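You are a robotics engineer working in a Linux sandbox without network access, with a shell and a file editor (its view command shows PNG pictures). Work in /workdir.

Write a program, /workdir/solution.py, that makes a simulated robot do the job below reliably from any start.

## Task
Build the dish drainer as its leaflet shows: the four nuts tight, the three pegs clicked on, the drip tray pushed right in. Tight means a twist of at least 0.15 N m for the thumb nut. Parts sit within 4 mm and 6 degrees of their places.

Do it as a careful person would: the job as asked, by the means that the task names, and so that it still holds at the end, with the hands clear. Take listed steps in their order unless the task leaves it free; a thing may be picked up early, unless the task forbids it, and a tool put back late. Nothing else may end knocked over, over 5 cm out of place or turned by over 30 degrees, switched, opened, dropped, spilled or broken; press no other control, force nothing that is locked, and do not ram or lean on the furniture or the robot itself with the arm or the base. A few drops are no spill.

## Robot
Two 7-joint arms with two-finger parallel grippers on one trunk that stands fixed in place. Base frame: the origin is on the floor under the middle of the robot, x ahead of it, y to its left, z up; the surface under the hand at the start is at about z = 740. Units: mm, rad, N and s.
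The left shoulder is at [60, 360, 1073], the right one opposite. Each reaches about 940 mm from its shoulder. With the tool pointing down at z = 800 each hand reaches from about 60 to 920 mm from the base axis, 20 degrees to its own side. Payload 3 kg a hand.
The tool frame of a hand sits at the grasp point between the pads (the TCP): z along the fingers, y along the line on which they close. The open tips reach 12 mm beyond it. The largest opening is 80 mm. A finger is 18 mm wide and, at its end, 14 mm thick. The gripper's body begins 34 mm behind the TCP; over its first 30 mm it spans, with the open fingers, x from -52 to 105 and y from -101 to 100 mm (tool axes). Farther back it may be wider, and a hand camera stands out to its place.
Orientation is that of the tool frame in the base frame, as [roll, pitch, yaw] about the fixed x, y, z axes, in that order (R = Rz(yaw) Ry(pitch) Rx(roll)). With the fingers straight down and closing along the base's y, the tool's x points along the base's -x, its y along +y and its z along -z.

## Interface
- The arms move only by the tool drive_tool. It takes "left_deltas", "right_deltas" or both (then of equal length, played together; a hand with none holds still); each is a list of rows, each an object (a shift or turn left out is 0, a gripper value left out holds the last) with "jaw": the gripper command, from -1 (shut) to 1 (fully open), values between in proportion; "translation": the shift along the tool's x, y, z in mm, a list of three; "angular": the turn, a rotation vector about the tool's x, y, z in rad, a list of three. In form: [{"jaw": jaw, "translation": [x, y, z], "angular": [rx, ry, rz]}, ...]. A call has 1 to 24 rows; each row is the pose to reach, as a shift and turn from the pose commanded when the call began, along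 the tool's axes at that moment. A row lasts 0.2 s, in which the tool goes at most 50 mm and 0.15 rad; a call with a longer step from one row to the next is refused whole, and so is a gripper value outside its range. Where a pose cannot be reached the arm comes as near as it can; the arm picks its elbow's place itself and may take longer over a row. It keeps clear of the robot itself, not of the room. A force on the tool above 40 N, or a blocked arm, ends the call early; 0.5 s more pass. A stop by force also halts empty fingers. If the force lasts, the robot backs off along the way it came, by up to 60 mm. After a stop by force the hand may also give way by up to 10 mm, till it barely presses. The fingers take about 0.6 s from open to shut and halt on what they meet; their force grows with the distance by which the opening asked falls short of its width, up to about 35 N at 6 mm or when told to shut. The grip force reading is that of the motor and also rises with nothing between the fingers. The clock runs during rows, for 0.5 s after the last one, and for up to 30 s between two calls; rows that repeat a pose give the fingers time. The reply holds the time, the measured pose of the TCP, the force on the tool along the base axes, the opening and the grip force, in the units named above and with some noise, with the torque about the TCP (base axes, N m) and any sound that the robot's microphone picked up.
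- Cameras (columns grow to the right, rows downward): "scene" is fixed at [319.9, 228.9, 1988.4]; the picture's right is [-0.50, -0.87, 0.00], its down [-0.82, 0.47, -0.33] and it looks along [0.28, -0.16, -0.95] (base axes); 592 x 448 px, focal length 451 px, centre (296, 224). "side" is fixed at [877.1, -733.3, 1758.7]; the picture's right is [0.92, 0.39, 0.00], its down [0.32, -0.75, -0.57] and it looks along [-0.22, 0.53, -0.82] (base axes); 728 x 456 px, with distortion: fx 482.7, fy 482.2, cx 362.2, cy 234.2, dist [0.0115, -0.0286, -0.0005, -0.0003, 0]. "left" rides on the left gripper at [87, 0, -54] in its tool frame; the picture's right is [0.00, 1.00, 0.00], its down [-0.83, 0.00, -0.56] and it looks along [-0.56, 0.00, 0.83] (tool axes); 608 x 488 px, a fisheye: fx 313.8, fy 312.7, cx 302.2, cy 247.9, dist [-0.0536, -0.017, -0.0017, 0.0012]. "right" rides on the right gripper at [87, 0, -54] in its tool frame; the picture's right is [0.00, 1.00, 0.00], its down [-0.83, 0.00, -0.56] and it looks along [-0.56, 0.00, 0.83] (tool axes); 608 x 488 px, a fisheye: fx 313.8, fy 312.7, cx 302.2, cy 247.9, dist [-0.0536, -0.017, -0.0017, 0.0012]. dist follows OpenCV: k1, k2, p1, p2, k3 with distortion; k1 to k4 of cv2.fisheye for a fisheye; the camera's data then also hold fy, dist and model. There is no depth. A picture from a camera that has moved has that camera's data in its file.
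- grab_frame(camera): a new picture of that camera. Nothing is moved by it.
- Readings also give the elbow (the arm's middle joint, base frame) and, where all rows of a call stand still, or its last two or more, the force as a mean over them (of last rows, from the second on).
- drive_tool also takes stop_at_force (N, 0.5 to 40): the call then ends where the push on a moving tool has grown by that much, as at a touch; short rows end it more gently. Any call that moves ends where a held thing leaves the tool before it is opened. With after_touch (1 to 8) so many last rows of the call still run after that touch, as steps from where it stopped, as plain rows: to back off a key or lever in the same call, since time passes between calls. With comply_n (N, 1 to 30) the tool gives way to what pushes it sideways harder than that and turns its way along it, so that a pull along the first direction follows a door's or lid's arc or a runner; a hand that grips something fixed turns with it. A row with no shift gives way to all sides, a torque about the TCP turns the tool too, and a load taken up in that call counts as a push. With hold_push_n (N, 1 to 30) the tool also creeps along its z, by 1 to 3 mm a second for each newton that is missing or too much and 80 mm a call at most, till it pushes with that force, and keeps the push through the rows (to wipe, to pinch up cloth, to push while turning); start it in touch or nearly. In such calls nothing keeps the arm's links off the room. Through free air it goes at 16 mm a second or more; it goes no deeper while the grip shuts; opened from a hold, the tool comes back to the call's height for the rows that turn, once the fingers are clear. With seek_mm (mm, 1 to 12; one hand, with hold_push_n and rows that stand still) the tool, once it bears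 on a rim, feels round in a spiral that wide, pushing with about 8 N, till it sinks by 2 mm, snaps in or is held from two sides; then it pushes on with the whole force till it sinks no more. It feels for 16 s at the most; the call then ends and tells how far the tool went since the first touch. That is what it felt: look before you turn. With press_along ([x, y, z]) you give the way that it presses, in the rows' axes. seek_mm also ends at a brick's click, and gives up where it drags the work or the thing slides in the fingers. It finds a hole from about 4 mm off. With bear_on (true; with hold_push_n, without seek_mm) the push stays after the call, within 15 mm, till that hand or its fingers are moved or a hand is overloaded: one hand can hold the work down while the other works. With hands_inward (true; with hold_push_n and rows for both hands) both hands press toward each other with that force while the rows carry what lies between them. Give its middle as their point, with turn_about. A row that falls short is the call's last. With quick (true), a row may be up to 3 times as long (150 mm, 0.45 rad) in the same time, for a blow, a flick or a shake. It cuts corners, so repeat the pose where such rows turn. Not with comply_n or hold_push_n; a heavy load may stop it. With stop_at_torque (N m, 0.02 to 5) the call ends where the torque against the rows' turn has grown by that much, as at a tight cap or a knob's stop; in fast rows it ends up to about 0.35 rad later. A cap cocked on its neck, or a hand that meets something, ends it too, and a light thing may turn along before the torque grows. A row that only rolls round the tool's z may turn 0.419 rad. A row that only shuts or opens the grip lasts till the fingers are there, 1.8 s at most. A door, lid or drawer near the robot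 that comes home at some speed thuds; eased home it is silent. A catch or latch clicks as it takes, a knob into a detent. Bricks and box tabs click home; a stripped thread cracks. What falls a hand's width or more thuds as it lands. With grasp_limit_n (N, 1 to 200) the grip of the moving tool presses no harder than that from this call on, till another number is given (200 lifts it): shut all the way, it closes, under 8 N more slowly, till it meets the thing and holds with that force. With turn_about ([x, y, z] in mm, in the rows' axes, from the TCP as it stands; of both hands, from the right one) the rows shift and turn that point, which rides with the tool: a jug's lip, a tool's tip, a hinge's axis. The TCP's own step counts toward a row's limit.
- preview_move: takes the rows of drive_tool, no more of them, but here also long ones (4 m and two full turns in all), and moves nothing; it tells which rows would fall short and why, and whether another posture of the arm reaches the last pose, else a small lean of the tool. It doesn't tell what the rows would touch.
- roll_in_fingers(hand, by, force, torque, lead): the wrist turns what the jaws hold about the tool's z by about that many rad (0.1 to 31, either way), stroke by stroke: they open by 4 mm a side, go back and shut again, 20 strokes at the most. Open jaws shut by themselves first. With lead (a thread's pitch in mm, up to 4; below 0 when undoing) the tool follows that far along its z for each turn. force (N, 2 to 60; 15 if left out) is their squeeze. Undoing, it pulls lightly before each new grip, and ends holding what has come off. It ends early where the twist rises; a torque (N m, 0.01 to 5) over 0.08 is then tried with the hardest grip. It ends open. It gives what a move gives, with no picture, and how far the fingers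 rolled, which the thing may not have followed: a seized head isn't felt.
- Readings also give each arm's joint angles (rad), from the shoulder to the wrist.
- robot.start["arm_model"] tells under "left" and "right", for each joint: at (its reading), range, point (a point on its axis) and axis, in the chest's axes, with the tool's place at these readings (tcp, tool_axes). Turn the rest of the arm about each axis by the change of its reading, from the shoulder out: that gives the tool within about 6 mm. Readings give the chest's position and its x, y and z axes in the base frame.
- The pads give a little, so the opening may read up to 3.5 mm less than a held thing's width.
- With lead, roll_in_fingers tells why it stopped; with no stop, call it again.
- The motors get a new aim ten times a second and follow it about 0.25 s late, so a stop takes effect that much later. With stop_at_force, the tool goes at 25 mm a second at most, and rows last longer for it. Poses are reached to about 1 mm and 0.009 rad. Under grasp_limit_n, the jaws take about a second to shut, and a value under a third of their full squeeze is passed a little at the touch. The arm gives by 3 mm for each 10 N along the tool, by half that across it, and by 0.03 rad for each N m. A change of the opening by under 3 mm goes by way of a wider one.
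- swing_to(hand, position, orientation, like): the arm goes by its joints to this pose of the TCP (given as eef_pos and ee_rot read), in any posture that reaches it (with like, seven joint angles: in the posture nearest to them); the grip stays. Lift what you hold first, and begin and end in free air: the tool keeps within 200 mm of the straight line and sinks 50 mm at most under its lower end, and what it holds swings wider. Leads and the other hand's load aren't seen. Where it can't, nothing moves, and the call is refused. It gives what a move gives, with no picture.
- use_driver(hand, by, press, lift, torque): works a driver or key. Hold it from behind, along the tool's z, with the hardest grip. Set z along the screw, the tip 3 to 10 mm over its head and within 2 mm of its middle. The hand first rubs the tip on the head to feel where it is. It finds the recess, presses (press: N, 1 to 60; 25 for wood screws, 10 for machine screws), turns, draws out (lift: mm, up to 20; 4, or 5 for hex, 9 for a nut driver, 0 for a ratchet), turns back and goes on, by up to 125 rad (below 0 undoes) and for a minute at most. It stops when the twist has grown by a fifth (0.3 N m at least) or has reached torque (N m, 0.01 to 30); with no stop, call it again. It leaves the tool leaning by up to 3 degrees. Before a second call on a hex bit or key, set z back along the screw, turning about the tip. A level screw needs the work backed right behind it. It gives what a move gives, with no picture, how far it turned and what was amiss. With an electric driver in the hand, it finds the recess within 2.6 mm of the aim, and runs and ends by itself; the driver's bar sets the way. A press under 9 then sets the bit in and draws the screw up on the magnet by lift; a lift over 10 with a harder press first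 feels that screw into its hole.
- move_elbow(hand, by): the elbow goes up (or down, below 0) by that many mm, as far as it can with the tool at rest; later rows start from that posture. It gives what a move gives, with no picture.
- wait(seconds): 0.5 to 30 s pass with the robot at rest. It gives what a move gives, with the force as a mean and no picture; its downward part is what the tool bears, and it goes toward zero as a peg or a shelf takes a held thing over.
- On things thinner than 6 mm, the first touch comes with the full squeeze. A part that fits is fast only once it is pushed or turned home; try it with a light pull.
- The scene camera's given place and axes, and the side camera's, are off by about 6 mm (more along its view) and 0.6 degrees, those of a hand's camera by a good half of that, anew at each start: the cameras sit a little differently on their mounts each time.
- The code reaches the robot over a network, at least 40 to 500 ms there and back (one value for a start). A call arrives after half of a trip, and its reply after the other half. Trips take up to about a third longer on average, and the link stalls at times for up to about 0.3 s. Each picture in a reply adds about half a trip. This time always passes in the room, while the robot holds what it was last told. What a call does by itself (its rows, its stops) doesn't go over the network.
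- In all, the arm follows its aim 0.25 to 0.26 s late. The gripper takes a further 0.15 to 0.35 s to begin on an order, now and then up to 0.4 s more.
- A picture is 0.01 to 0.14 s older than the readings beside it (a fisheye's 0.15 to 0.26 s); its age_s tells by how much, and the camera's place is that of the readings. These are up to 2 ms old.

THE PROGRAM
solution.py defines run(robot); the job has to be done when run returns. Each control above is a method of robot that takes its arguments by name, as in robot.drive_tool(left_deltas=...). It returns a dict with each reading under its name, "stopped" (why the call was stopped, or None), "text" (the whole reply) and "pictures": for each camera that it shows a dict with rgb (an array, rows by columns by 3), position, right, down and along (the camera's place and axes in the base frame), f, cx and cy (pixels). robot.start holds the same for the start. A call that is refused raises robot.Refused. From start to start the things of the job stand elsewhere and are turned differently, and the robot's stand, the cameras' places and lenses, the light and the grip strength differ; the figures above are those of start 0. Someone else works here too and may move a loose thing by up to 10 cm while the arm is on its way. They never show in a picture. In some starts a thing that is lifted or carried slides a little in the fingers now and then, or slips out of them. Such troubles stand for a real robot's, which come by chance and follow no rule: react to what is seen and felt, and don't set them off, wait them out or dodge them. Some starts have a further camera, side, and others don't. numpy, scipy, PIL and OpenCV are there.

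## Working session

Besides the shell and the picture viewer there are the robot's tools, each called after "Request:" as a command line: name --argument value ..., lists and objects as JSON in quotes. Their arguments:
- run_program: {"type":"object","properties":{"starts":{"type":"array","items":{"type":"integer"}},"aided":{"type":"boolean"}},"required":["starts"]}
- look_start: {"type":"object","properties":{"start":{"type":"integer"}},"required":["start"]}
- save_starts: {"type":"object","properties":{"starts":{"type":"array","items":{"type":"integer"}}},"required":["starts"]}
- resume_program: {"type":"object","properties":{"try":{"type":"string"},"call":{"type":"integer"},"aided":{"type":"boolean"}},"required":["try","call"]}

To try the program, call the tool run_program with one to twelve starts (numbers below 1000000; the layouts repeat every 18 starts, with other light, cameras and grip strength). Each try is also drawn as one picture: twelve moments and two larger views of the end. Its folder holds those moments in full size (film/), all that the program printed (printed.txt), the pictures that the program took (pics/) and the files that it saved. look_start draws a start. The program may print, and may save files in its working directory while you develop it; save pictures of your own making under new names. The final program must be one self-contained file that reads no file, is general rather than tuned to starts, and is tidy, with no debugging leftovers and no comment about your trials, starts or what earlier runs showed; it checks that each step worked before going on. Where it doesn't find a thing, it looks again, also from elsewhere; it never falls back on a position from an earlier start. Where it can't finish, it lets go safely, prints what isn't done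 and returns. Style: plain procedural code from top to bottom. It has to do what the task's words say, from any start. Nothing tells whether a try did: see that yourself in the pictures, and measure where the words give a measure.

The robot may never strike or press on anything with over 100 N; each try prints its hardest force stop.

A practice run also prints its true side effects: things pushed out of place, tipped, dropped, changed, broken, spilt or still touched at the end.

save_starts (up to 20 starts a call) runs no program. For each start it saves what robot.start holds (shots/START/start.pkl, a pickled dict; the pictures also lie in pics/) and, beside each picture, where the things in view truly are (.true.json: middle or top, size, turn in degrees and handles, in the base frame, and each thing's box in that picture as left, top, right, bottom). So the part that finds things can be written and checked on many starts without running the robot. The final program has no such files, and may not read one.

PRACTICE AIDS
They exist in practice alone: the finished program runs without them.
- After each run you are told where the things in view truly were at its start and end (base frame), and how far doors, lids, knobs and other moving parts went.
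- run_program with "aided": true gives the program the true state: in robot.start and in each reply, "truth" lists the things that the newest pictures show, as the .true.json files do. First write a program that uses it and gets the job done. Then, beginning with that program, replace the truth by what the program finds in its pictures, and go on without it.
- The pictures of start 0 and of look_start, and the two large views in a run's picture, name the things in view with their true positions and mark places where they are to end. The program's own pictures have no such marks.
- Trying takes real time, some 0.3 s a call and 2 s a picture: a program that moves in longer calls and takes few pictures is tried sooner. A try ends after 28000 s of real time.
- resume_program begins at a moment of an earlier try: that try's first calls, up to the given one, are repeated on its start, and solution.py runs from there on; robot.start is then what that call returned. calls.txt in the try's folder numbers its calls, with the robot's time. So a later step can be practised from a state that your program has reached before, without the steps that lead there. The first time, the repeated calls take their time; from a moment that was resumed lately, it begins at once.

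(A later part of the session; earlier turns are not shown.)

```bash
cd /workdir; cat src/f_handle.py
```

```text
# ---------------------------------------------------------------- taking parts and setting them down

# How firmly a part is taken to keep its place in the fingers, along and about the tool's axes; and, if it
# slides down or swings under its weight, along and about those of the base.
HELD_FAST, HELD_LOOSELY = np.array([40, 10, 40, 10, 40, 10]), np.array([15, 15, 0.3, 2, 2, 10])
# A part that takes more force than this (N) to lift is caught on something.
LIFTING_FORCE = {'frame': 20, 'basket': 12, 'tray': 8, 'cup': 6, 'post': 5, 'nut': 5, 'peg': 5}
SPARE_GROUND = np.array([540.0, -300.0])  # parts are set aside as near to this spot as there is room
STANDOFF = 50.0  # a hand comes to a part, and leaves it, along this much of its own axis


def style(hold, wide, narrow, cost=0.0, skew=0):
    """A way to hold a part: the tool's pose in its axes, the opening before and after, and how much it
    is disliked.  With a skew the hand comes rolled by that, and the part swings into line as the fingers shut."""
    return {'grip': hold, 'reach': hold @ turn(x=skew), 'wide': wide, 'narrow': narrow, 'cost': cost + abs(skew) / 12}


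def grips_at(point, back, pitches, wide, narrow, cost=0.0, yaws=(0,), skews=(0,)):
    """Grips at a point of an upright part, pitched either way, with the tool so far back from there."""
    return [style(shift(*point) @ pointing(yaw, pitch) @ shift(z=-back), wide, narrow, cost + abs(pitch) / 40, skew)
            for pitch in np.union1d(pitches, np.negative(pitches)) for yaw in yaws for skew in skews]


STYLES = {
    'frame': [style(shift(8.4, 85 * s, FRAME_RIM) @ turn(x=-12 * s) @ shift(z=-14) @ pointing(yaw), 28, 3.5)
              for s in (-1, 1) for yaw in (0, 180)],
    'basket': [style(shift(x, 85 * s, BASKET_RIM) @ turn(x=-7.7 * s) @ shift(z=-10) @ pointing(yaw), 24, 3, cost)
               for x, s, cost in ((25.3, -1, 0), (8.4, 1, 2)) for yaw in (0, 180)],
    'tray': [style(shift(119.5 * s, y, 17.5 + abs(pitch) / 8) @ pointing(90, pitch), 20, 3,
                   abs(y + 30) / 100 + abs(pitch) / 30)
             for s in (-1, 1) for y in (-50, -30, -10) for pitch in (-18, 0, 18)]
            + [style(shift(x, -83.5, 17.5) @ pointing(yaw), 18, 3, 0.4 + abs(x) / 100)
               for x in (-55, 0, 55) for yaw in (0, 180)],
    'cup': [way for y, z in ((0, 88), (-20, 88), (20, 88), (-28, 92), (28, 92))
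            for way in grips_at((0, y, z), 0, (0, 12, 19, 26, 38), 76, 56, abs(y) / 50 + (z - 88) / 8, (90,))]
           + [way for x in (0, -11, 11) for way in grips_at((x, 41, 93), 0, (0, 25), 22, 2, 2, (0, 180), (0, -14, 14))]
           + grips_at((0, 41, 93), 0, (45,), 22, 2, 3, (0, 180)),
    'post': grips_at((0, 0, 140), 0, (0, 15, 28, 40), 36, 12)
            + [way for z, back, pitch in ((130, 12, 55), (130, 10.5, 70), (130, 8, 90),
                                            (95, 10.5, 70), (95, 8, 90), (60, 8, 90), (30, 8, 90), (12, 8, 90), (15, 10.5, 110), (15, 12, 125), (143, 8, 90))
               for way in grips_at((0, 0, z), back, (pitch,), 26, 12, 1 + abs(130 - z) / 50)],
    'peg': grips_at((0, 0, 44), 0, (0, 15, 30), 34, 12) + grips_at((0, 0, 14), 6, (65, 75, 90), 38, 21, 1),
    'nut': grips_at((0, 0, 8.5), 6, (0,), 42, 25) + grips_at((0, 0, 11), 8, (0, 12, 22, 32, 42, 52, 65), 40, 25, 1.5)
           + grips_at((0, 0, 8.5), 6, (75, 90), 40, 25, 1.5),
}
# The tray is pushed by its handle with the leading edges of both fingertips.
TRAY_PUSH = [style(shift(*TRAY_HANDLE) @ pointing(yaw, pitch) @ shift(9 * np.sign(pitch), 0, -12), 16, 16)
             for yaw, pitch in ((90, 17), (90, 24), (90, 32), (270, -9), (270, -18), (270, -28))]
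# The poses of the fingertips that push a fallen post, over the ground beside it.
FINGERTIPS = np.array([shift(z=15 + abs(pitch) / 7.5) @ pointing(yaw, pitch)
                       for yaw in range(0, 360, 30) for pitch in (0, -15, 15, -30)])


def spins(kind):
    """The turns about its own axis that leave a part looking the same."""
    return np.array([turn(z=360 * k / SYMMETRY[kind]) for k in range(SYMMETRY[kind])])


def reaching(hand, poses, width, things, rise):
    """How awkward it is to bring the hand to each of these poses, and to raise it from there."""
    costs = effort(hand, poses, width, things)
    for stage in (poses @ shift(z=-STANDOFF), raised(poses, rise)):
        usable = np.isfinite(costs)
        if usable.any():
            costs[usable] = np.maximum(costs[usable], effort(hand, stage[usable], width, things))
    return costs


def plan(thing, paths, styles=None, lifted=True, things=None):
    """The easiest way to grip a part and lead it along one of these paths of poses, or None."""
    kind, things, best = thing['kind'], things or others(thing), {'cost': np.inf}
    routes = np.array([np.array(path) @ spin for path in paths for spin in spins(kind)])
    for way in sorted(styles or STYLES[kind], key=lambda way: way['cost']):
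        for hand in SIDE:
            cost = way['cost'] + 0.2 * (hand != S['hand']) + 2 * max(S['tried'].count((hand, id(way))) - 1, 0)
            if cost >= best['cost']:
                continue
            taking = reaching(hand, thing['pose'] @ spins(kind) @ way['reach'], way['wide'], things, lifted * lift(kind))
            if cost + taking.min() >= best['cost']:
                continue
            poses = routes @ way['grip']
            leading = effort(hand, poses.reshape(-1, 4, 4), way['wide'], things).reshape(len(routes), -1).max(1)
            inward = spot(S['frame']['pose']) - poses[:, 0, :3, 3]
            leading += 0.25 * (1 + np.sum(poses[:, 0, :3, 0] * inward, 1) / np.linalg.norm(inward, axis=1))
            cost += taking.min() + leading.min()
            if cost < best['cost']:
                path, spin = divmod(leading.argmin(), SYMMETRY[kind])
                best = {'cost': cost, 'hand': hand, 'style': way, 'from': thing['pose'] @ spins(kind)[taking.argmin()],
                        'path': path, 'spin': spins(kind)[spin]}
    return best if 'hand' in best else None


def lift(kind):
    """How far a part is raised before it is carried anywhere."""
    return max(45, ENTRY[kind] + 25)


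def close_on(thing, way):
    """Brings the hand round a part, if that is still where it was seen, and shuts it."""
    hand, kind, wide = way['hand'], thing['kind'], way['style']['wide']
    target = way['from'] @ way['style']['reach']
    S['tried'].append((hand, id(way['style'])))
    travel(hand, target @ shift(z=-STANDOFF), wide)
    pics = unhidden([picture(hand)], thing)
    T = fit(pics, kind, thing['pose'], (0, 1), (9, 5, 3, 2), stiffness=2)
    if 'seat' not in thing and (agreement(pics, kind, T, 3.5) < 0.45 or apart(T, thing['pose'])[0] > 5):
        raise Trouble('the %s is no longer where it was seen' % kind)
    if move(hand, target, stride=12, rest=1, stop_at_force=8) and apart(tool(hand), target)[0] > 6:
        raise Trouble('the fingers met something on their way to the %s' % kind)
    if not S['reading']['stopped']:
        settle(hand, target, within=0.5)
    if force(hand)[2] > 2.5:
        move(hand, raised(aim(hand), force(hand)[2] / 3), rest=2)
    narrow, spare = way['style']['narrow'], 1.5 if 'seat' in thing else 4
    if grip(hand, 0, grasp_limit_n=200) or not max(narrow / 3, narrow - 3) < opening(hand) < narrow + spare:
        grip(hand, wide)
        thing.pop('seat', None)
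        raise Trouble('the fingers did not get the %s' % kind)
    miss = inv(target) @ tool(hand)
    thing.update(pose=way['from'], home=way['from'], style=way['style'],
                 grip=way['style']['grip'] @ shift(*spot(miss) * [1, 0, 1]) @ turn(y=np.degrees(rotvec(miss)[1])))


def take(thing, paths):
    """Picks a part up in such a way that it can go along one of the paths.  Gives that way, or None."""
    locate(thing)
    way = plan(thing, paths)
    if way:
        close_on(thing, way)
        S['load'], kind, hand, start = thing, thing['kind'], way['hand'], aim(way['hand'])
        if move(hand, raised(start, lift(kind)), stride=12, rest=1, stop_at_force=LIFTING_FORCE[kind]):
            move(hand, start, stride=5, rest=1, stop_at_force=15)
            release()
            raise Trouble('the %s is caught on something' % kind)
        regard()
    return way


def regard(margin=0.15):
    """Notes how the load really sits in the fingers.  That it has slid or swung is believed if this
    fits the picture better by the margin.  Gives the picture."""
    hand, load = S['hand'], S['load']
    kind, pics = load['kind'], [picture(hand)]
    at = pics[0]['tool']
    expected = at @ inv(load['grip'])
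    T = fit(pics, kind, expected, ANY_WAY, (3, 2, 2), stiffness=HELD_FAST, about=at)
    share = agreement(pics, kind, T) + margin * (0.3 if kind == 'post' else 1)
    slides = [raised(T, -drop) for drop in (0, 4, 9, -5)]
    swings = [at @ turn(size * x, size * y) @ inv(load['grip'])
              for size in range(5, 35, 5) for x, y in ((1, 0), (0, 1), (-1, 0), (0, -1))]
    for k, guess in enumerate(slides + swings):
        if k >= len(slides) and (share > VERY_SURE or kind in ('nut', 'peg')):
            break
        guess = fit(pics, kind, guess, ANY_WAY, (10, 6, 4, 3, 2, 2), stiffness=HELD_LOOSELY, about=shift(*spot(at)))
        doubt = (kind == 'post') * max(apart(guess, expected)[1] - 5, 0) / 120  # a post is seen along its length
        if agreement(pics, kind, guess) > max(share + doubt, SURE):
            T, share = guess, agreement(pics, kind, guess) - doubt
    load.update(pose=T, grip=inv(T) @ at)
    return pics


def height_over(goal):
    return S['load']['pose'][2, 3] - goal[2, 3]


def lower(goal, entry):
    """Lets the load down toward its goal, well aimed from this height on.  Tells whether it has come to bear."""
    hand, G = S['hand'], S['load']['grip']
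    above = raised(goal, entry + 4) @ G
    if move(hand, above, stride=8, rest=1, stop_at_force=5):
        return True
    settle(hand, above, within=0.35, point=spot(inv(G)))
    return bool(move(hand, raised(aim(hand), -entry - 8), stride=3, rest=2, stop_at_force=4))


def sink(goal):
    """Lowers the load into what guides it, feeling round for the opening if need be.  Tells whether it is in."""
    hand, kind = S['hand'], S['load']['kind']
    if not lower(goal, ENTRY[kind]) and not move(hand, raised(aim(hand), -6), stride=2, rest=2, stop_at_force=4):
        return False
    if ON_RIM[kind] < height_over(goal) < ENTRY[kind] + 8:
        drive(hand, [aim(hand)] * 2, hold_push_n=5, seek_mm=4, press_along=(-tool(hand)[2, :3]).tolist())
    if height_over(goal) > GUIDED[kind] or kind == 'basket':
        regard(margin=0)
    return height_over(goal) < GUIDED[kind] and (kind != 'basket' or lean(S['load']['pose']) < 1.5)


def release():
    """Opens the hand and draws it back."""
    hand, load = S['hand'], S['load']
    S['load'] = None
    grip(hand, load['style']['wide'])
    move(hand, aim(hand) @ shift(z=-STANDOFF), stride=15)


def put_down(goal):
    """Sets the load down where nothing has to fit, or a post into a holder."""
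    hand, load = S['hand'], S['load']
    G = load['style']['grip'] if load['kind'] == 'frame' else load['grip']  # the frame hangs askew until it stands
    travel(hand, raised(goal, lift(load['kind'])) @ G)
    if load['kind'] == 'frame':
        move(hand, raised(goal, -3) @ G, stride=6, rest=2, stop_at_force=15)
    elif load['kind'] == 'post' and lean(goal) < 45:
        regard()
        sink(goal)
    else:
        lower(goal, 3)
    release()
    load['pose'] = goal


def least_under(values, points):
    """For each cell of a map, its least value under these points when they are shifted there."""
    kernel = np.zeros((71, 71), np.uint8)
    kernel[tuple(np.round(points[:, :2] / CELL).astype(int).T + 35)] = 1
    return cv2.erode(np.float32(values), kernel)


def free_places(thing):
    """Poses on bare, flat ground in which a small part is out of the way and easy to reach."""
    kind, places = thing['kind'], []
    site = area(*[apply(S['site'], block(*box)) for box in SITE if loose('tray')])
    fallen = footprints([post for post in fallen_posts() if post is not thing])
    room = np.min([distance_from(footprints(others(thing))), distance_from(site) - 40, distance_from(fallen) - 90], 0)
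    levels = S['off_boards'] < -5, (S['off_boards'] > 15) & (S['off_table'] < 15)
    rest = placed(thing['pose'] if lean(thing['pose']) > 60 else turn(z=heading(thing['pose'])), [0, 0, 0])
    rest = shift(*-apply(rest, MIDDLE[kind])[:2], -apply(rest, cloud(kind))[:, 2].min()) @ rest
    for yaw in range(0, 360, 45 if lean(rest) > 60 or kind == 'cup' else 360):
        points = apply(turn(z=yaw) @ rest, cloud(kind))
        flat, gap = np.any([least_under(level, points) for level in levels], 0), least_under(room, points)
        score = np.where(flat & (gap > 25), np.minimum(gap, 60) - np.linalg.norm(GRID - SPARE_GROUND, axis=2) / 10, -np.inf)
        for _ in range(5):
            if score.max() > -np.inf:
                xy = GRID[np.unravel_index(score.argmax(), MAP)]
                places.append(shift(*xy, ground(xy)) @ turn(z=yaw) @ rest)
                score[np.linalg.norm(GRID - xy, axis=2) < np.abs(points[:, :2]).max() + 40] = -np.inf
    return places


def empty_holders():
    return [holder['pose'] for holder in loose('holder')
            if all(apart(holder['pose'], post['pose'])[0] > 20 for post in loose('post'))]


def set_aside(thing):
    """Moves a small part to a free place, or a fallen post, if it can, into a holder.  Tells whether there was a way to."""
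    for places in (empty_holders() * (thing['kind'] == 'post'), free_places(thing)):
        way = places and take(thing, [[place, raised(place, lift(thing['kind']))] for place in places])
        if way:
            put_down(places[way['path']] @ way['spin'])
            return True
    return False


def pushes(post):
    """The ways to push a fallen post, on its side or an end, as far as it meets no thing, step or edge.
    Each is the place of touch, facing along the push, and the post's poses at every 15 mm."""
    flat = min(post['pose'] @ spins('post') @ inv(FALLEN), key=lean)
    flat, points, obstacles = placed(turn(z=heading(flat)), spot(flat)), points_of([post]), points_of(others(post))
    touches = [(flat @ turn(z=yaw) @ shift(-6, s * y), -s * pivot) for yaw in (90, -90)
               for s, y, pivot in [(1, 0, 1e6)] + [(s, y, pivot) for s in (-1, 1) for y, pivot in ((40, 100), (65, 105), (65, 150))]]
    touches += [(flat @ shift(-SHOULDER / 2), 1e6), (flat @ shift(STUD_TOP - SHOULDER / 2) @ turn(z=180), 1e6)]
    gap, floor = min(cdist(points, obstacles).min() - 1, 4), ground(points).max()
    for touch, pivot in touches:
        poses, axis = [], touch @ shift(y=pivot)
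        for far in np.arange(15, min(abs(pivot), 160), 15):
            T = axis @ turn(z=np.degrees(np.arctan(far / pivot))) @ inv(axis) @ post['pose']
            points = apply(T, cloud('post'))
            if cdist(points, obstacles).min() < gap or ground(points).max() > floor or on_map('off_table', points).max() > 40:
                break
            poses.append(T)
        yield touch, poses


def straddling(pose, things):
    """How awkward it is to pick up a post that lies in this pose."""
    poses = np.array([pose @ spin @ way['grip'] for way in STYLES['post'] for spin in spins('post')])
    poses = poses[poses[:, 2, 2] < -0.7]
    return min(reaching(hand, poses, 34, things, lift('post')).min() for hand in SIDE)


def plan_push(post):
    """The easiest push that brings a fallen post to where a hand can straddle it, or None if it is there or none does."""
    things, best = others(post), {'cost': np.inf}
    fixed = others(post, *loose('nut', 'peg'))
    wanted = straddling(post['pose'], fixed) - 0.8
    for touch, poses in pushes(post):
        for hand in SIDE:
            costs = reaching(hand, touch @ shift(-21) @ FINGERTIPS, 0, things, 0)
            for k, pose in enumerate(poses):
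                usable, ends = costs < best['cost'], touch @ shift(15 * k + 6) @ FINGERTIPS
                if not usable.any():
                    break
                costs[usable] = np.maximum(costs[usable], effort(hand, ends[usable], 0, things))
                ease = straddling(pose, fixed)
                cost = costs.min() + k / 10 + 3 * ease
                if ease < wanted and cost < best['cost']:
                    best = {'cost': cost, 'hand': hand, 'pose': pose,
                            'from': touch @ shift(-21) @ FINGERTIPS[costs.argmin()], 'to': ends[costs.argmin()]}
    return best if 'hand' in best else None


def rake(post):
    """Pushes a fallen post clear with the shut fingertips.  Tells whether there was a way to."""
    way = plan_push(post)
    if way:
        hand = way['hand']
        travel(hand, way['from'] @ shift(z=-STANDOFF), 0)
        if not move(hand, way['from'], stride=8, rest=1, stop_at_force=4):
            move(hand, way['to'], stride=5, rest=1, stop_at_force=4)
            post['pose'] = way['pose']
        move(hand, aim(hand) @ shift(z=-STANDOFF), stride=15)
    return bool(way)


def make_room(thing):
    """Sets a part aside, or pushes it clear if it is a post, or else sets aside the nearest of those that crowd it."""
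    crowd = [other for other in nearest_to(thing, 'nut', 'peg', 'cup') if 0 < np.linalg.norm(middle(other) - middle(thing)) < 170]
    return set_aside(thing) or thing['kind'] == 'post' and rake(thing) or any(set_aside(other) for other in crowd[:3])


def hover(base, seat, height):
    """Holds the load this high over its seat on the base, with a fresh look at both.  Gives the seat's pose."""
    hand, load, kind, checked = S['hand'], S['load'], S['load']['kind'], False
    for _ in range(5):
        target = raised(base['pose'] @ seat, height) @ load['grip']
        if apart(tool(hand), target)[0] > 20:
            travel(hand, target)
        else:
            move(hand, target, stride=8, swing=3, rest=2)
        pics = regard()
        if kind != 'nut' and agreement(pics, kind, load['pose'], 2.5) < (SURE if kind == 'post' else 0.35):
            raise Trouble('the %s is not seen well enough in the fingers' % kind)
        if not follow_drainer(pics) and not checked:
            checked = locate_drainer()
        if coincide(raised(base['pose'] @ seat, height), load['pose'], 3, 1.5):
            return base['pose'] @ seat
    raise Trouble('the %s cannot be lined up with its place' % kind)
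```

```bash
cd /workdir; cat src/g_steps.py
```

```text
# ---------------------------------------------------------------- the steps of the leaflet

# The room that the drainer, its cup holder and the tray's way into it take up, in the frame's axes.
SITE = np.array([(-152, 152, -113, 97, 0, 1), (140, 209, -49, 49, 0, 1), (-121, 121, -317, -85, 0, 1)], float)
ELBOW_ROOM = {'nut': 62, 'peg': 62, 'cup': 40, 'post': 40, 'holder': 25, 'tray': 20, 'basket': 20}
TRAY_PATH = np.array([shift(0, -200, 45), shift(0, -200), shift(0, -155)])
TRAY_SLIDE = np.array([shift(y=y) for y in (-160, -100, -70, -40, 0)])
TIGHT = 0.23  # N m
TIGHT_ENOUGH = 0.18  # N m, reached twice in a row, where the fingers slip before that
THREAD = 1.0  # mm for each turn
NUT_ON_STUD = 5.7  # how high over its seat a nut stands before it is turned


def site_costs(sites, things, slack=0):
    """How badly each of these poses suits the frame, and for each the small parts that would have to make room."""
    feet = np.array([[x, y, 0, 1] for x in (-140, 0, 140) for y in (-85, 0, 85)])
    lane = np.array([[x, y, 0, 1] for x in (-121, 0, 121) for y in (-160, -220, -280, -317)])
    feet, lane = (sites @ feet.T).transpose(0, 2, 1), (sites @ lane.T).transpose(0, 2, 1)
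    clear = np.minimum(on_map('off_boards', feet).min(1) - 12, on_map('off_boards', lane).min(1))
    firm = np.maximum(on_map('off_table', feet).max(1) + 10, on_map('off_table', lane[:, ::4]).max(1) - 25)
    costs = np.maximum(30 - clear, 0) / 15 + np.maximum(firm + 25, 0) / 25
    costs[(clear <= 14 - slack) | (firm >= slack)] = np.inf
    blockers = [[] for _ in sites]
    for thing in things:
        points = points_of([thing]) * [1, 1, 0]
        points = points[np.unique(np.round(points / 15), axis=0, return_index=True)[1]]
        for k in np.flatnonzero(np.isfinite(costs)):
            gap = gap_to_boxes((points - spot(sites[k]) * [1, 1, 0]) @ sites[k, :3, :3], SITE)
            if gap < ELBOW_ROOM[thing['kind']] - slack:
                costs[k] += 1.5 if thing['kind'] in ('nut', 'peg', 'cup') else np.inf
                blockers[k].append(thing)
    return costs, blockers


def least_effort(hand, kind, path, styles, things):
    """How awkward it is, with the best of these grips, to lead a part along a path of poses."""
    turns = spins(kind)[::1 + SYMMETRY[kind] // 8]
    poses = np.array([T @ spin @ way['grip'] for way in styles for spin in turns for T in path])
    costs = effort(hand, poses, styles[0]['wide'], [thing for thing in things if thing['kind'] != kind])
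    return costs.reshape(-1, len(path)).max(1).min()


def nearer_hand(kind):
    return 'left' if points_of(loose(kind))[:, 1].mean() > 0 else 'right'


def choose_site():
    """The pose for the frame, its front toward the robot, in which the rest of the work is easiest."""
    sites = np.array([shift(x, y, S['table']) @ turn(z=yaw)
                      for x in range(520, 760, 25) for y in range(-140, 150, 14) for yaw in range(-108, -71, 9)])
    costs, blockers = site_costs(sites, others(S['frame']))
    costs += np.abs(sites[:, 0, 3] - 570) / 100 + np.abs(sites[:, 0, 0]) * 1.5
    best = (np.inf, None)
    for k in np.argsort(costs)[:40]:
        if costs[k] >= best[0]:
            break
        site, things = sites[k], others(S['frame'], *blockers[k]) + [{'kind': 'frame', 'pose': sites[k]}]
        cost = costs[k] + least_effort(nearer_hand('tray'), 'tray', site @ TRAY_PATH, STYLES['tray'][4::9], things)
        cost += min(least_effort(hand, 'tray', site @ TRAY_SLIDE, TRAY_PUSH, things) for hand in SIDE)
        for kind in ('cup', 'post'):
            paths = [[seat, raised(seat, lift(kind))] for seat in site @ SEATS[kind]]
            cost += max(least_effort(nearer_hand(kind), kind, path, STYLES[kind][:7], things) for path in paths)
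        for seat in site @ SEATS['basket'][0] @ SEATS['nut']:
            cost += min(least_effort(hand, 'nut', [seat], STYLES['nut'][:1], things) + (hand != nearer_hand('nut'))
                        for hand in SIDE)
        best = min(best, (cost, k), key=lambda item: item[0])
    if best[1] is None:
        raise Trouble('there is no room to build in')
    return sites[best[1]], blockers[best[1]]


def frame_has_room():
    """Whether the frame stands flat on the table, with a free way for the tray."""
    costs, blockers = site_costs(S['frame']['pose'][None], others(S['frame'], *loose('tray')), 10)
    return lean(S['frame']['pose']) < 1 and costs[0] < np.inf and not blockers[0]


def place_frame():
    """Stands the frame where there is room to slide the tray in from its front."""
    frame = S['frame']
    S['site'], blockers = choose_site()
    for _ in range(3 * len(blockers)):
        if blockers and make_room(blockers[0]):
            blockers = site_costs(S['site'][None], loose('nut', 'peg', 'cup'))[1][0]
    if blockers:
        raise Trouble('the place for the frame is not free')
    if not take(frame, [[S['site'], raised(S['site'], lift('frame'))]]):
        raise Trouble('the frame is out of reach')
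    put_down(S['site'])
    locate(frame)
    if not frame_has_room():
        raise Trouble('the frame does not stand where it should')
    S['site'] = frame['pose'] = on_table(frame['pose'])


def start_tray():
    """Lays the tray before the frame, and leads it by its wall between the runners as far as the hand has room."""
    frame, tray = S['frame'], loose('tray')[0]
    if not frame_has_room():
        place_frame()
    if not coincide(tray['pose'], frame['pose'] @ TRAY_PATH[1], 15, 4):
        if not take(tray, [frame['pose'] @ TRAY_PATH]):
            raise Trouble('the tray cannot be brought to the frame')
        put_down(frame['pose'] @ TRAY_PATH[1])
    if not follow_drainer(locate(tray)):
        locate_drainer()
    if not coincide(tray['pose'], frame['pose'] @ TRAY_PATH[1], 15, 4):
        raise Trouble('the tray does not lie before the frame')
    tray['pose'] = on_table(tray['pose'])
    way = plan(tray, [frame['pose'] @ TRAY_PATH[1:]], lifted=False)
    if not way:
        raise Trouble('the tray is out of reach')
    close_on(tray, way)
    hand, G = way['hand'], tray['grip']
    stages = np.array([frame['pose'] @ shift(0, y, 1) @ G for y in range(-150, -99, 5)])
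    room = np.isfinite(effort(hand, stages, 20, others(tray))) & (trial(hand, stages, 20, [frame])[1] > 10)
    farthest = -155 + 5 * np.cumprod(room).sum()
    S['load'] = tray
    move(hand, frame['pose'] @ shift(0, -200, 1) @ G, stride=3, swing=1, rest=1, stop_at_force=4)
    for aside in (0, 1.5, -1.5, 3, -3):
        start = frame['pose'] @ shift(aside, -172, 1) @ G
        move(hand, start, stride=5, rest=1, stop_at_force=4)
        settle(hand, start, within=0.4, point=apply(inv(G), [0, 85, 0]))
        if feed_tray(min(farthest, -148)):
            feed_tray(farthest)
            tray['seat'] = 0
            break
    else:
        move(hand, frame['pose'] @ shift(0, -200, 1) @ G, stride=8)
    release()
    tray['pose'] = on_table(tray['pose'])
    if loose('tray'):
        raise Trouble('the tray does not go in between the runners')


def feed_tray(depth):
    """Leads the tray in the hand straight on to this y of the frame.  Tells whether no corner has caught."""
    hand, frame = S['hand'], S['frame']['pose']
    ahead = frame[:3, 1] * (depth - (inv(frame) @ S['load']['pose'])[1, 3])
    stopped = move(hand, shift(*ahead) @ aim(hand), stride=3.5, rest=2, stop_at_force=4)
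    return not stopped and abs(twist(hand)) < 0.2


def seen_on_seat(thing):
    """Looks at a mounted part.  Gives its pose in its seat's axes, or None if it isn't seen there."""
    kind = thing['kind']
    point = TRAY_HANDLE if kind == 'tray' else MIDDLE[kind]
    pics = views(apply(thing['pose'], point), 200, thing)
    if not follow_drainer(pics):
        locate_drainer()
        pics = views(apply(thing['pose'], point), 200, thing)
    pics = unhidden(pics, thing)
    T = fit(pics, kind, thing['pose'], ON_TABLE if kind == 'tray' else LEVEL, (10, 6, 4, 2, 2))
    if agreement(pics, kind, T) < 0.45:
        return None
    thing['pose'] = T
    return inv(base_of(kind)['pose'] @ SEATS[kind][thing['seat']]) @ T


def push_tray():
    """Pushes the tray by its handle up to the stop at the back.  Tells whether it was felt to stop there."""
    frame, tray = S['frame'], mounted('tray')[0]
    out = (inv(frame['pose']) @ tray['pose'])[1, 3] - 8
    path = np.array([frame['pose'] @ shift(y=y) for y in np.linspace(out, 0, 7)])
    way = plan(dict(tray, pose=path[0]), [path], TRAY_PUSH, lifted=False, things=others(tray))
    if not way:
        raise Trouble('the handle of the tray is out of reach')
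    hand, G = way['hand'], way['style']['grip']
    travel(hand, path[0] @ G @ shift(z=-STANDOFF), way['style']['wide'])
    move(hand, path[0] @ G, stride=12, rest=1, stop_at_force=4)
    reached, before, stopped = out, -np.inf, None
    while before + 2 < reached < -1.5 and apart(tool(hand), frame['pose'] @ shift(y=reached) @ G)[0] < 5:
        stopped = (reached < -8 and move(hand, frame['pose'] @ shift(y=-6) @ G, stride=5, stop_at_force=4)
                   or move(hand, frame['pose'] @ shift(y=5) @ G, stride=1.2, rest=2, stop_at_force=3))
        before, reached = reached, (inv(frame['pose']) @ tool(hand) @ inv(G))[1, 3]
    tray['pose'] = frame['pose'] @ shift(y=np.clip(reached, out + 8, 1))
    move(hand, frame['pose'] @ shift(y=reached - 5) @ G @ shift(z=-STANDOFF), stride=15)
    return stopped and reached > -1.5


def fit_tray():
    """Brings the tray in if it is still loose, and sees to it that it is right in."""
    if loose('tray'):
        start_tray()
        push_tray()
    tray = mounted('tray')[0]
    for _ in range(3):
        offset = seen_on_seat(tray)
        tray['done'] = offset is not None and offset[1, 3] > -1.5 or push_tray()
        if tray['done']:
            return
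        if offset is None:
            del tray['seat']
            tray['lost'] = True
            break
    raise Trouble('the tray is not right in')


def base_of(kind):
    return mounted('basket')[0] if kind in ('nut', 'peg') else S['frame']


def urgency(thing):
    """Sorts first the parts that have been lost once, then those that lie on their side, then the nearest."""
    return 'lost' not in thing, lean(thing['pose']) < 45, thing['pose'][0, 3]


def fetch(kind, seats):
    """Picks up a part of this kind for one of these seats, making room first if need be.  Gives the way."""
    paths = [[raised(base_of(kind)['pose'] @ seat, z) for z in (4 * (kind == 'nut'), lift(kind))] for seat in seats]
    for _ in range(5):
        first = min(loose(kind), key=urgency)
        for thing in nearest_to(first, kind):
            way = take(thing, paths)
            if way:
                return way
            if kind == 'post' and lean(thing['pose']) > 45 and make_room(thing):
                break
        else:
            if kind in ('post', 'basket') or not make_room(first):
                break
    raise Trouble('the %s is out of reach' % kind)


def free_seats(kind):
    """The numbers of the seats that may be filled next.  A post in the one beside a fallen post would be in the way."""
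    free = [k for k in range(NUMBER[kind]) if k not in [thing['seat'] for thing in mounted(kind)]]
    if kind == 'post' and fallen_posts() and len(free) > 1:
        seats = S['frame']['pose'] @ SEATS[kind]
        free.remove(min(free, key=lambda k: np.linalg.norm(spot(seats[k]) - middle(fallen_posts()[0]))))
    return free


def mount(kind):
    """Brings one more part of this kind onto a free seat.  A nut is kept in the fingers if they can turn it so."""
    free = free_seats(kind)
    way = fetch(kind, [SEATS[kind][k] for k in free])
    hand, thing, seat = S['hand'], S['load'], SEATS[kind][free[way['path']]] @ way['spin']
    for _ in range(3):
        goal = hover(base_of(kind), seat, ENTRY[kind] + (8 if kind == 'basket' else 20))
        if sink(goal) and (kind != 'peg' or click_on(goal)):
            break
        move(hand, raised(aim(hand), ENTRY[kind] + 8 - height_over(goal)), stride=8)
    else:
        raise Trouble('the %s does not go into its place' % kind)
    thing['seat'] = free[way['path']]
    if kind == 'nut' and way['style'] is STYLES['nut'][0]:
        return
    release()
    thing['pose'] = raised(goal, NUT_ON_STUD * (kind == 'nut'))


def next_mounted(kind):
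    """The part of this kind that is on its seat but not done with; if there is none, one more is mounted."""
    if all(thing.get('done') for thing in mounted(kind)):
        mount(kind)
    return next(thing for thing in mounted(kind) if not thing.get('done'))


def fit_part(kind):
    """Puts the cup, a post or the basket into its place and looks whether it sits there."""
    thing = next_mounted(kind)
    offset = seen_on_seat(thing)
    if offset is None or np.linalg.norm(spot(offset)) > 3.3:
        del thing['seat']
        raise Trouble('the %s does not sit in its place' % kind)
    thing['done'] = True


def fit_peg():
    """Clicks one more peg on."""
    next_mounted('peg')['done'] = True


def click_on(goal):
    """Presses the peg down its pin.  Tells whether it has clicked home."""
    hand = S['hand']
    for limit in (13, 20):
        move(hand, raised(aim(hand), -height_over(goal) - limit / 3), stride=1.5, rest=2, stop_at_force=limit)
        if 'heard' in S['reading']['text'] and height_over(goal) < 6:
            return True
    regard()
    return height_over(goal) < 2


def twist(hand):
    """The torque with which the work resists a turn of the tool about its axis."""
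    return -np.dot(S['reading'][hand + '_moment'], tool(hand)[:3, 2])


def roll(hand, angle, down=0.0, regrip=False, **options):
    """Rolls the hand about its axis, with a nut or (to grip it anew) round it.  Tells why it stopped, or None."""
    count = int(abs(angle) / 0.41) + 1
    rows = [{'translation': [0, 0, down * k / count], 'angular': [0, 0, angle * k / count]}
            for k in range(1, count + 1)]
    if regrip:
        rows = [{'jaw': 35 / 40 - 1}] + rows + [rows[-1], dict(rows[-1], jaw=-1)]
    stopped = call('drive_tool', **{hand + '_deltas': rows}, **options)
    S['aim'][hand] = tool(hand)
    return stopped


def fit_nut():
    """Puts one more nut on its stud, runs it down stroke by stroke, and makes it tight."""
    nut = next_mounted('nut')
    if not S['load']:
        seen_on_seat(nut)
        nut['pose'] = shift(*spot(nut['pose']))
        way = plan(nut, [[nut['pose']]], STYLES['nut'][:1], lifted=False)
        if not way:
            raise Trouble('the nut is out of reach on its stud')
        close_on(nut, way)
        S['load'] = nut
    hand, seat = S['hand'], base_of('nut')['pose'] @ SEATS['nut'][nut['seat']]
    arm = S['robot'].start['arm_model'][hand]
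    sense = np.sign(np.dot(arm['axis'][6], arm['tool_axes'][2]))
    first, last = np.sort(sense * np.array(arm['range'][6])) + [0.3, -0.3]
    centre, preload, reached = spot(tool(hand)), 0.8, [0]
    for _ in range(16):
        room = last - sense * S['reading'][hand + '_joint angles'][6]
        down = min(room / (2 * np.pi) * THREAD + preload, tool(hand)[2, 3] - seat[2, 3] - 13.5)
        stopped = room > 0.3 and roll(hand, room, down, stop_at_torque=0.1)
        preload *= room <= 0.3
        room = last - sense * S['reading'][hand + '_joint angles'][6]
        if not stopped or room < 1.4:
            roll(hand, -2 if stopped else room - (last - first), regrip=True, grasp_limit_n=12)
            plumb = pointing(heading(tool(hand) @ inv(pointing(0))))
            settle(hand, placed(plumb, [*centre[:2], tool(hand)[2, 3]]), within=1.0, tries=1)
        if stopped:
            reached.append(make_tight(hand))
            if reached[-1] > TIGHT or min(reached[-2:]) > TIGHT_ENOUGH:
                break
    else:
        raise Trouble('the nut does not get tight')
    release()
    nut.update(done=True, pose=seat)
    print('A nut is tight at %.2f N m.' % max(reached))


def make_tight(hand):
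    """Turns a seated nut on in small steps with the hardest grip.  Gives the greatest twist that this reaches."""
    grip(hand, 0, grasp_limit_n=200)
    twists = [0, 0]
    for _ in range(20):
        roll(hand, 0.06)
        twists.append(twist(hand))
        if np.mean(twists[-2:]) > TIGHT:
            return np.mean(twists[-2:])
    return np.convolve(twists, np.ones(3) / 3).max()


def inspect():
    """Looks whether the cup and the pegs are in their places at the end."""
    for thing in mounted('cup', 'peg'):
        offset = seen_on_seat(thing)
        thing['done'] = offset is not None and np.linalg.norm(spot(offset)) < 4


def recover():
    """Gets the hand clear after a mishap, and puts back what it holds."""
    hand, load = S['hand'], S['load']
    if load and 'seat' in load:
        release()
    elif load:
        put_down(load['home'])
    else:
        if 5 < opening(hand) < 30:
            grip(hand, opening(hand) + 15)
        if tool(hand)[2, 3] < CEILING - STANDOFF:
            move(hand, aim(hand) @ shift(z=-STANDOFF / 2), stride=10, stop_at_force=10)


def find_lost():
    """Looks for all that has been dropped or moved, so that no hand runs into it."""
    if S['frame'].get('lost'):
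        locate_drainer()
    for thing in loose(*SEATS):
        if thing.get('lost'):
            find_again(thing)


def persist(step, *arguments):
    """Does a step, and begins it anew, in the end with other grips, if something goes wrong."""
    S['tried'] = []
    for attempt in range(6):
        try:
            if attempt:
                recover()
            if step is not survey:
                find_lost()
            return step(*arguments)
        except Trouble as trouble:
            print('Setback: %s.' % trouble)
    raise Trouble('the same step has gone wrong again and again')


def give_up():
    """Lets go of whatever the hand holds, where it came from or else right below, and takes the hand away."""
    for step in (recover, let_down, park):
        try:
            step()
        except Trouble as trouble:
            print('Setback: %s.' % trouble)


def let_down():
    """Lowers the load onto what is below it, and lets go."""
    if S['load']:
        hand = S['hand']
        move(hand, raised(aim(hand), S['table'] - 3 - points_of([S['load']])[:, 2].min()), stride=5, stop_at_force=5)
        release()


def build():
    persist(survey)
    persist(place_frame)
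    persist(fit_tray)
    for kind in ('cup', 'post', 'basket'):
        for _ in range(NUMBER[kind]):
            persist(fit_part, kind)
    for _ in range(NUMBER['nut']):
        persist(fit_nut)
    for _ in range(NUMBER['peg']):
        persist(fit_peg)
    persist(fit_tray)
    persist(inspect)
    persist(park)


def report():
    missing = {kind: NUMBER[kind] - sum(bool(thing.get('done')) for thing in mounted(kind)) for kind in SEATS}
    if any(missing.values()):
        print('Not done: %s.' % ', '.join('%d x %s' % (count, kind) for kind, count in missing.items() if count))
    else:
        print('The dish drainer is built.')


def run(robot):
    S.update(robot=robot, reading=robot.start, table=740.0, clouds={}, things=[], load=None, hand='left')
    S['aim'] = {hand: tool(hand) for hand in SIDE}
    try:
        build()
    except Exception as trouble:  # whatever has gone wrong, the hand has to let go
        print('Giving up: %s.' % trouble)
        give_up()
    report()
```

```bash
cd /workdir; cat src/c_see.py
```

```text
# ---------------------------------------------------------------- cameras

def eye(pic):
    """Where the camera is, and its axes as rows, with the correction found for its mount."""
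    fix = S['mount'][pic['hand']]
    return pic['position'] + fix[:3] @ pic['axes'], cv2.Rodrigues(-fix[3:])[0] @ pic['axes']


def lens(pic, q):
    """The pixels of points given in the camera's axes."""
    r = np.hypot(q[..., 0], q[..., 1]) + 1e-9
    theta = np.minimum(np.arctan2(r, q[..., 2]), 1.45)
    scale = theta * np.polyval([*pic['dist'][::-1], 1], theta * theta) / r
    return np.stack([q[..., 0] * scale * pic['f'] + pic['cx'], q[..., 1] * scale * pic['fy'] + pic['cy']], -1)


def project(pic, points):
    centre, axes = eye(pic)
    return lens(pic, (points - centre) @ axes.T)


def sample(image, pixels):
    flat = np.asarray(pixels, np.float32).reshape(-1, 2)
    grid = np.vstack([flat, np.zeros((1000 - len(flat) % 1000, 2), np.float32)]).reshape(-1, 1000, 2)
    values = cv2.remap(image, grid, None, cv2.INTER_LINEAR)
    return values.reshape(-1, *image.shape[2:])[:len(flat)].reshape(pixels.shape[:-1] + image.shape[2:])


def outline(pic, pieces, T, gap=3.0):
    """Points along the silhouette of each piece (in the part's axes), their pixels and outward
    normals, the piece that each belongs to, and the mask of all pieces."""
    own = np.vstack(pieces)
    rays = apply(T, own) - eye(pic)[0]
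    rays /= np.linalg.norm(rays, axis=1)[:, None]
    starts = np.cumsum([0] + [len(piece) for piece in pieces])
    ahead = np.add.reduceat(rays, starts[:-1])
    ahead /= np.linalg.norm(ahead, axis=1)[:, None]
    across = np.cross(ahead, [0.6, 0.8, 0.001])
    across /= np.linalg.norm(across, axis=1)[:, None]
    owner = np.repeat(np.arange(len(pieces)), np.diff(starts))
    depth = np.maximum((rays * ahead[owner]).sum(1), 0.02)
    flat = np.stack([(rays * axis[owner]).sum(1) / depth for axis in (across, np.cross(ahead, across))], 1)
    flat = (flat * 1000).astype(np.float32)
    hulls = [cv2.convexHull(flat[a:b], returnPoints=False)[:, 0] + a for a, b in zip(starts, starts[1:])]
    first = np.concatenate(hulls)
    second = np.concatenate([np.append(hull[1:], hull[0]) for hull in hulls])
    length = np.linalg.norm(rays[first] - rays[second], axis=1) * pic['f']
    count = np.maximum(1, np.round(length / gap)).astype(int)
    edge = np.repeat(np.arange(len(first)), count)
    nth = np.arange(len(edge)) - np.repeat(np.cumsum(count) - count, count)
    step = ((own[second] - own[first]) / count[:, None])[edge]
    points = own[first[edge]] + (nth[:, None] + 0.5) * step
    pixels, corners = project(pic, apply(T, points)), project(pic, apply(T, points - step / 2))
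    along = (pixels - corners) / (np.linalg.norm(pixels - corners, axis=1)[:, None] + 1e-12)
    piece = owner[first[edge]]
    mask = np.zeros(pic['rgb'].shape[:2], np.uint8)
    for polygon in np.split(np.round(corners * 16).astype(np.int32), np.flatnonzero(np.diff(piece)) + 1):
        cv2.fillPoly(mask, [polygon], 255, cv2.LINE_8, 4)
    return {'point': points, 'pixel': pixels, 'normal': np.stack([along[:, 1], -along[:, 0]], 1),
            'piece': piece, 'step': step, 'weight': (length / count / gap)[edge]}, mask


def finger_pieces(width):
    pieces = []
    for s in (-1, 1):
        y = width / 2
        pieces += [block(-9, 9, s * y, s * (y + 15), -7, 12.5),
                   np.vstack([block(-9, 9, s * (y + 8), s * (y + 15), -7, -6),
                              block(-11, 11, s * (y + 12), s * (y + 27), -36, -21)])]
    return pieces


def camera_pose(pic):
    u, _, vt = np.linalg.svd(np.array([pic['right'], pic['down'], pic['along']], float))
    return framed(pic['position'], u @ vt)


def picture(hand):
    return prepared(hand, S['robot'].grab_frame(camera=hand)['pictures'][hand], opening(hand))


def prepared(hand, pic, width):
    """A hand camera's picture with the tool's pose, its colour cues, and the part of it that shows the room."""
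    pic = dict(pic, hand=hand, axes=camera_pose(pic)[:3, :3].T, tool=camera_pose(pic) @ inv(S['camera'][hand]))
    smooth = cv2.GaussianBlur(pic['rgb'].astype(np.float32), (0, 0), 0.6)
    red, green, blue = cv2.split(smooth)
    light = smooth.max(2)
    level = max(np.percentile(light[60:-110, 100:-100], 80), 30)
    pic['dark'] = 1 - light / level
    pic['teal'] = ((green + blue) / 2 - red) / level
    pic['blue'] = np.log((blue + 5) / (red + 5))
    pic['tan'] = -pic['blue']
    pic['slate'] = np.dstack([pic['blue'], 0.2 * light / level])
    pic['any'] = smooth / level
    free = np.zeros(light.shape, np.uint8)
    cv2.circle(free, (round(pic['cx']), round(pic['cy'])), round(0.98 * pic['f']), 255, -1)
    free[outline(pic, finger_pieces(width) + [block(-20, 20, -102, 102, -45, -33)], pic['tool'], 8)[1] > 0] = 0
    free[round(pic['cy'] + 0.66 * pic['f']):] = 0
    margin = 2 if S['calibrated'] else 16
    pic['free'] = cv2.erode(free, np.ones((2 * margin + 1,) * 2, np.uint8), borderValue=0)
    return pic


def unhidden(pics, subject):
    """The pictures without the places where another thing stands in front of this one."""
    result = []
    for pic in pics:
        camera, hidden = eye(pic)[0], np.zeros_like(pic['free'])
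        for thing in S['things']:
            if thing is S['load'] and thing is not subject:
                thing = dict(thing, pose=pic['tool'] @ inv(thing['grip']))
            nearer = np.linalg.norm(middle(thing) - camera) < np.linalg.norm(middle(subject) - camera)
            if thing is not subject and nearer and not thing.get('lost') and shows(pic, points_of([thing])).any():
                hidden |= outline(pic, SHAPES[thing['kind']], thing['pose'], 8)[1]
        result.append(dict(pic, free=pic['free'] & ~cv2.dilate(hidden, np.ones((5, 5), np.uint8))))
    return result


def shows(pic, points):
    return sample(pic['free'], project(pic, points)) > 250


# ---------------------------------------------------------------- fitting a part's outline to pictures

COLOUR = {'frame': ('dark', 0.05), 'basket': ('dark', 0.05), 'nut': ('dark', 0.05), 'cup': ('teal', 0.03),
          'peg': ('teal', 0.03), 'tray': ('slate', 0.018), 'post': ('any', 0.035), 'lying post': ('any', 0.035),
          'narrow board': ('tan', 0.04), 'wide board': ('tan', 0.04)}
LENGTHWISE = {'post': 2, 'lying post': 0}  # the long axes
ON_TABLE, LEVEL, ANY_WAY = (0, 1, 5), (0, 1, 2, 5), (0, 1, 2, 3, 4, 5)


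def edges(image, pixels, normals, reach):
    """How far along each normal the nearest strong fall of the image lies, and how steep it is."""
    offsets = np.arange(-reach - 1, reach + 1.01, 0.5)
    line = pixels[:, None] + offsets[None, :, None] * normals[:, None]
    side = (normals[:, ::-1] * [-1, 1])[:, None]
    profile = sum(sample(image, line + s * side) for s in (-1, 0, 1)) / 3
    fall = profile[:, :-2] - profile[:, 2:]
    if fall.ndim == 3:
        fall = np.linalg.norm(fall, axis=2)
    inner = fall[:, 1:-1]
    score = inner * (inner >= fall[:, :-2]) * (inner > fall[:, 2:]) * np.exp(-0.8 * (offsets[2:-2] / reach) ** 2)
    best, row = score.argmax(1), np.arange(len(pixels))
    a, b, c = fall[row, best], fall[row, best + 1], fall[row, best + 2]
    vertex = np.clip(0.25 * (a - c) / np.minimum(a - 2 * b + c, -1e-6), -0.25, 0.25)
    return offsets[best + 2] + vertex, b * (score.max(1) > 0)


def matches(pic, kind, T, reach, pieces=None):
    """The visible outline points of a part, with the edge that each finds in the picture."""
    line, mask = outline(pic, SHAPES[kind], T)
    clear = sample(pic['free'], line['pixel']) > 250
    for gap in (2.0, 3.5):
        clear &= sample(mask, line['pixel'] + gap * line['normal']) < 30
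    if kind in LENGTHWISE:  # its ends tell more than its long sides
        line['weight'] *= 1 + 2.5 * (np.abs(line['step'][:, LENGTHWISE[kind]]) < 1e-6)
    if kind == 'post':  # its foot may be in a holder or a socket
        sleeve = S['table'] + (LEG_TOP - 3 if T[2, 3] > S['table'] + 20 else 45)
        clear &= (apply(T, line['point'])[:, 2] > sleeve) | (lean(T) > 30)
    if pieces is not None:
        clear &= np.isin(line['piece'], pieces)
    line = {key: value[clear] for key, value in line.items()}
    colour, least = COLOUR[kind]
    offset, steep = edges(pic[colour], line['pixel'], line['normal'], reach) if clear.any() else (np.zeros(0),) * 2
    return dict(line, offset=offset, found=steep > least)


def agreement(pics, kind, T, slack=1.3, least=12):
    """The share of a part's visible outline (counted as no less than so many points) that the
    pictures show in that very place, to within so many pixels."""
    lines = [matches(pic, kind, T, slack + 1.2) for pic in pics]
    good = sum(line['weight'] @ (line['found'] & (np.abs(line['offset']) < slack)) for line in lines)
    return good / max(sum(line['weight'].sum() for line in lines), least)


def fit(pics, kind, T, free=ANY_WAY, reaches=(4, 2.5, 2), pieces=None, mounts=(), stiffness=0.0, about=None):
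    """Moves a part along and about the free axes (of the base, or of the pose named) until its outline
    lies on the pictures' edges.  The camera mounts of the hands named are corrected with it."""
    T = T.copy()
    size = 7 + 6 * len(mounts)
    active = list(free) + list(range(6, size))
    moved = np.zeros(size)
    for reach in reaches:
        pivot = shift(*apply(T, MIDDLE[kind])) if about is None else about
        rows, errors, weights = [], [], []
        for pic in pics:
            line = matches(pic, kind, T, reach, pieces)
            line = {key: value[line['found']] for key, value in line.items()}
            centre, axes = eye(pic)
            world = apply(T, line['point'])
            q = (world - centre) @ axes.T
            slope = np.stack([((lens(pic, q + 0.01 * e) - line['pixel']) * line['normal']).sum(1) * 100
                              for e in np.eye(3)], 1)
            row = np.zeros((len(q), size))
            row[:, :3], row[:, 6] = slope @ axes @ pivot[:3, :3], 1
            row[:, 3:6] = np.cross(apply(inv(pivot), world), row[:, :3])
            if pic['hand'] in mounts:
                k = 7 + 6 * mounts.index(pic['hand'])
                row[:, k:k + 3], row[:, k + 3:k + 6] = -slope, -np.cross(q, slope)
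            rows.append(row[:, active])
            errors.append(line['offset'])
            weights.append(line['weight'])
        J, error, weight = np.vstack(rows), np.concatenate(errors), np.concatenate(weights)
        if len(error) < 10:
            break
        damping = np.array([0.01] * 3 + [10] * 3 + [5] + ([0.1] * 3 + [2e4] * 3) * len(mounts))[active]
        spring = np.append(stiffness * np.repeat([1, 2500], 3), np.zeros(size - 6))[active]
        x = np.zeros(len(active))
        for scale in reach * np.array([1, 0.6, 0.4, 0.3, 0.25, 0.25]):
            w = weight / (1 + ((error - J @ x) / scale) ** 2)
            x = np.linalg.solve(J.T @ (w[:, None] * J) + np.diag(damping + spring),
                                J.T @ (w * error) - spring * moved[active])
        step = np.zeros(size)
        step[active] = x
        moved += step
        T = pivot @ shift(*step[:3]) @ turn(*np.degrees(step[3:6])) @ inv(pivot) @ T
        for k, hand in enumerate(mounts):
            S['mount'][hand] = S['mount'][hand] + step[7 + 6 * k:13 + 6 * k]
    return T
```

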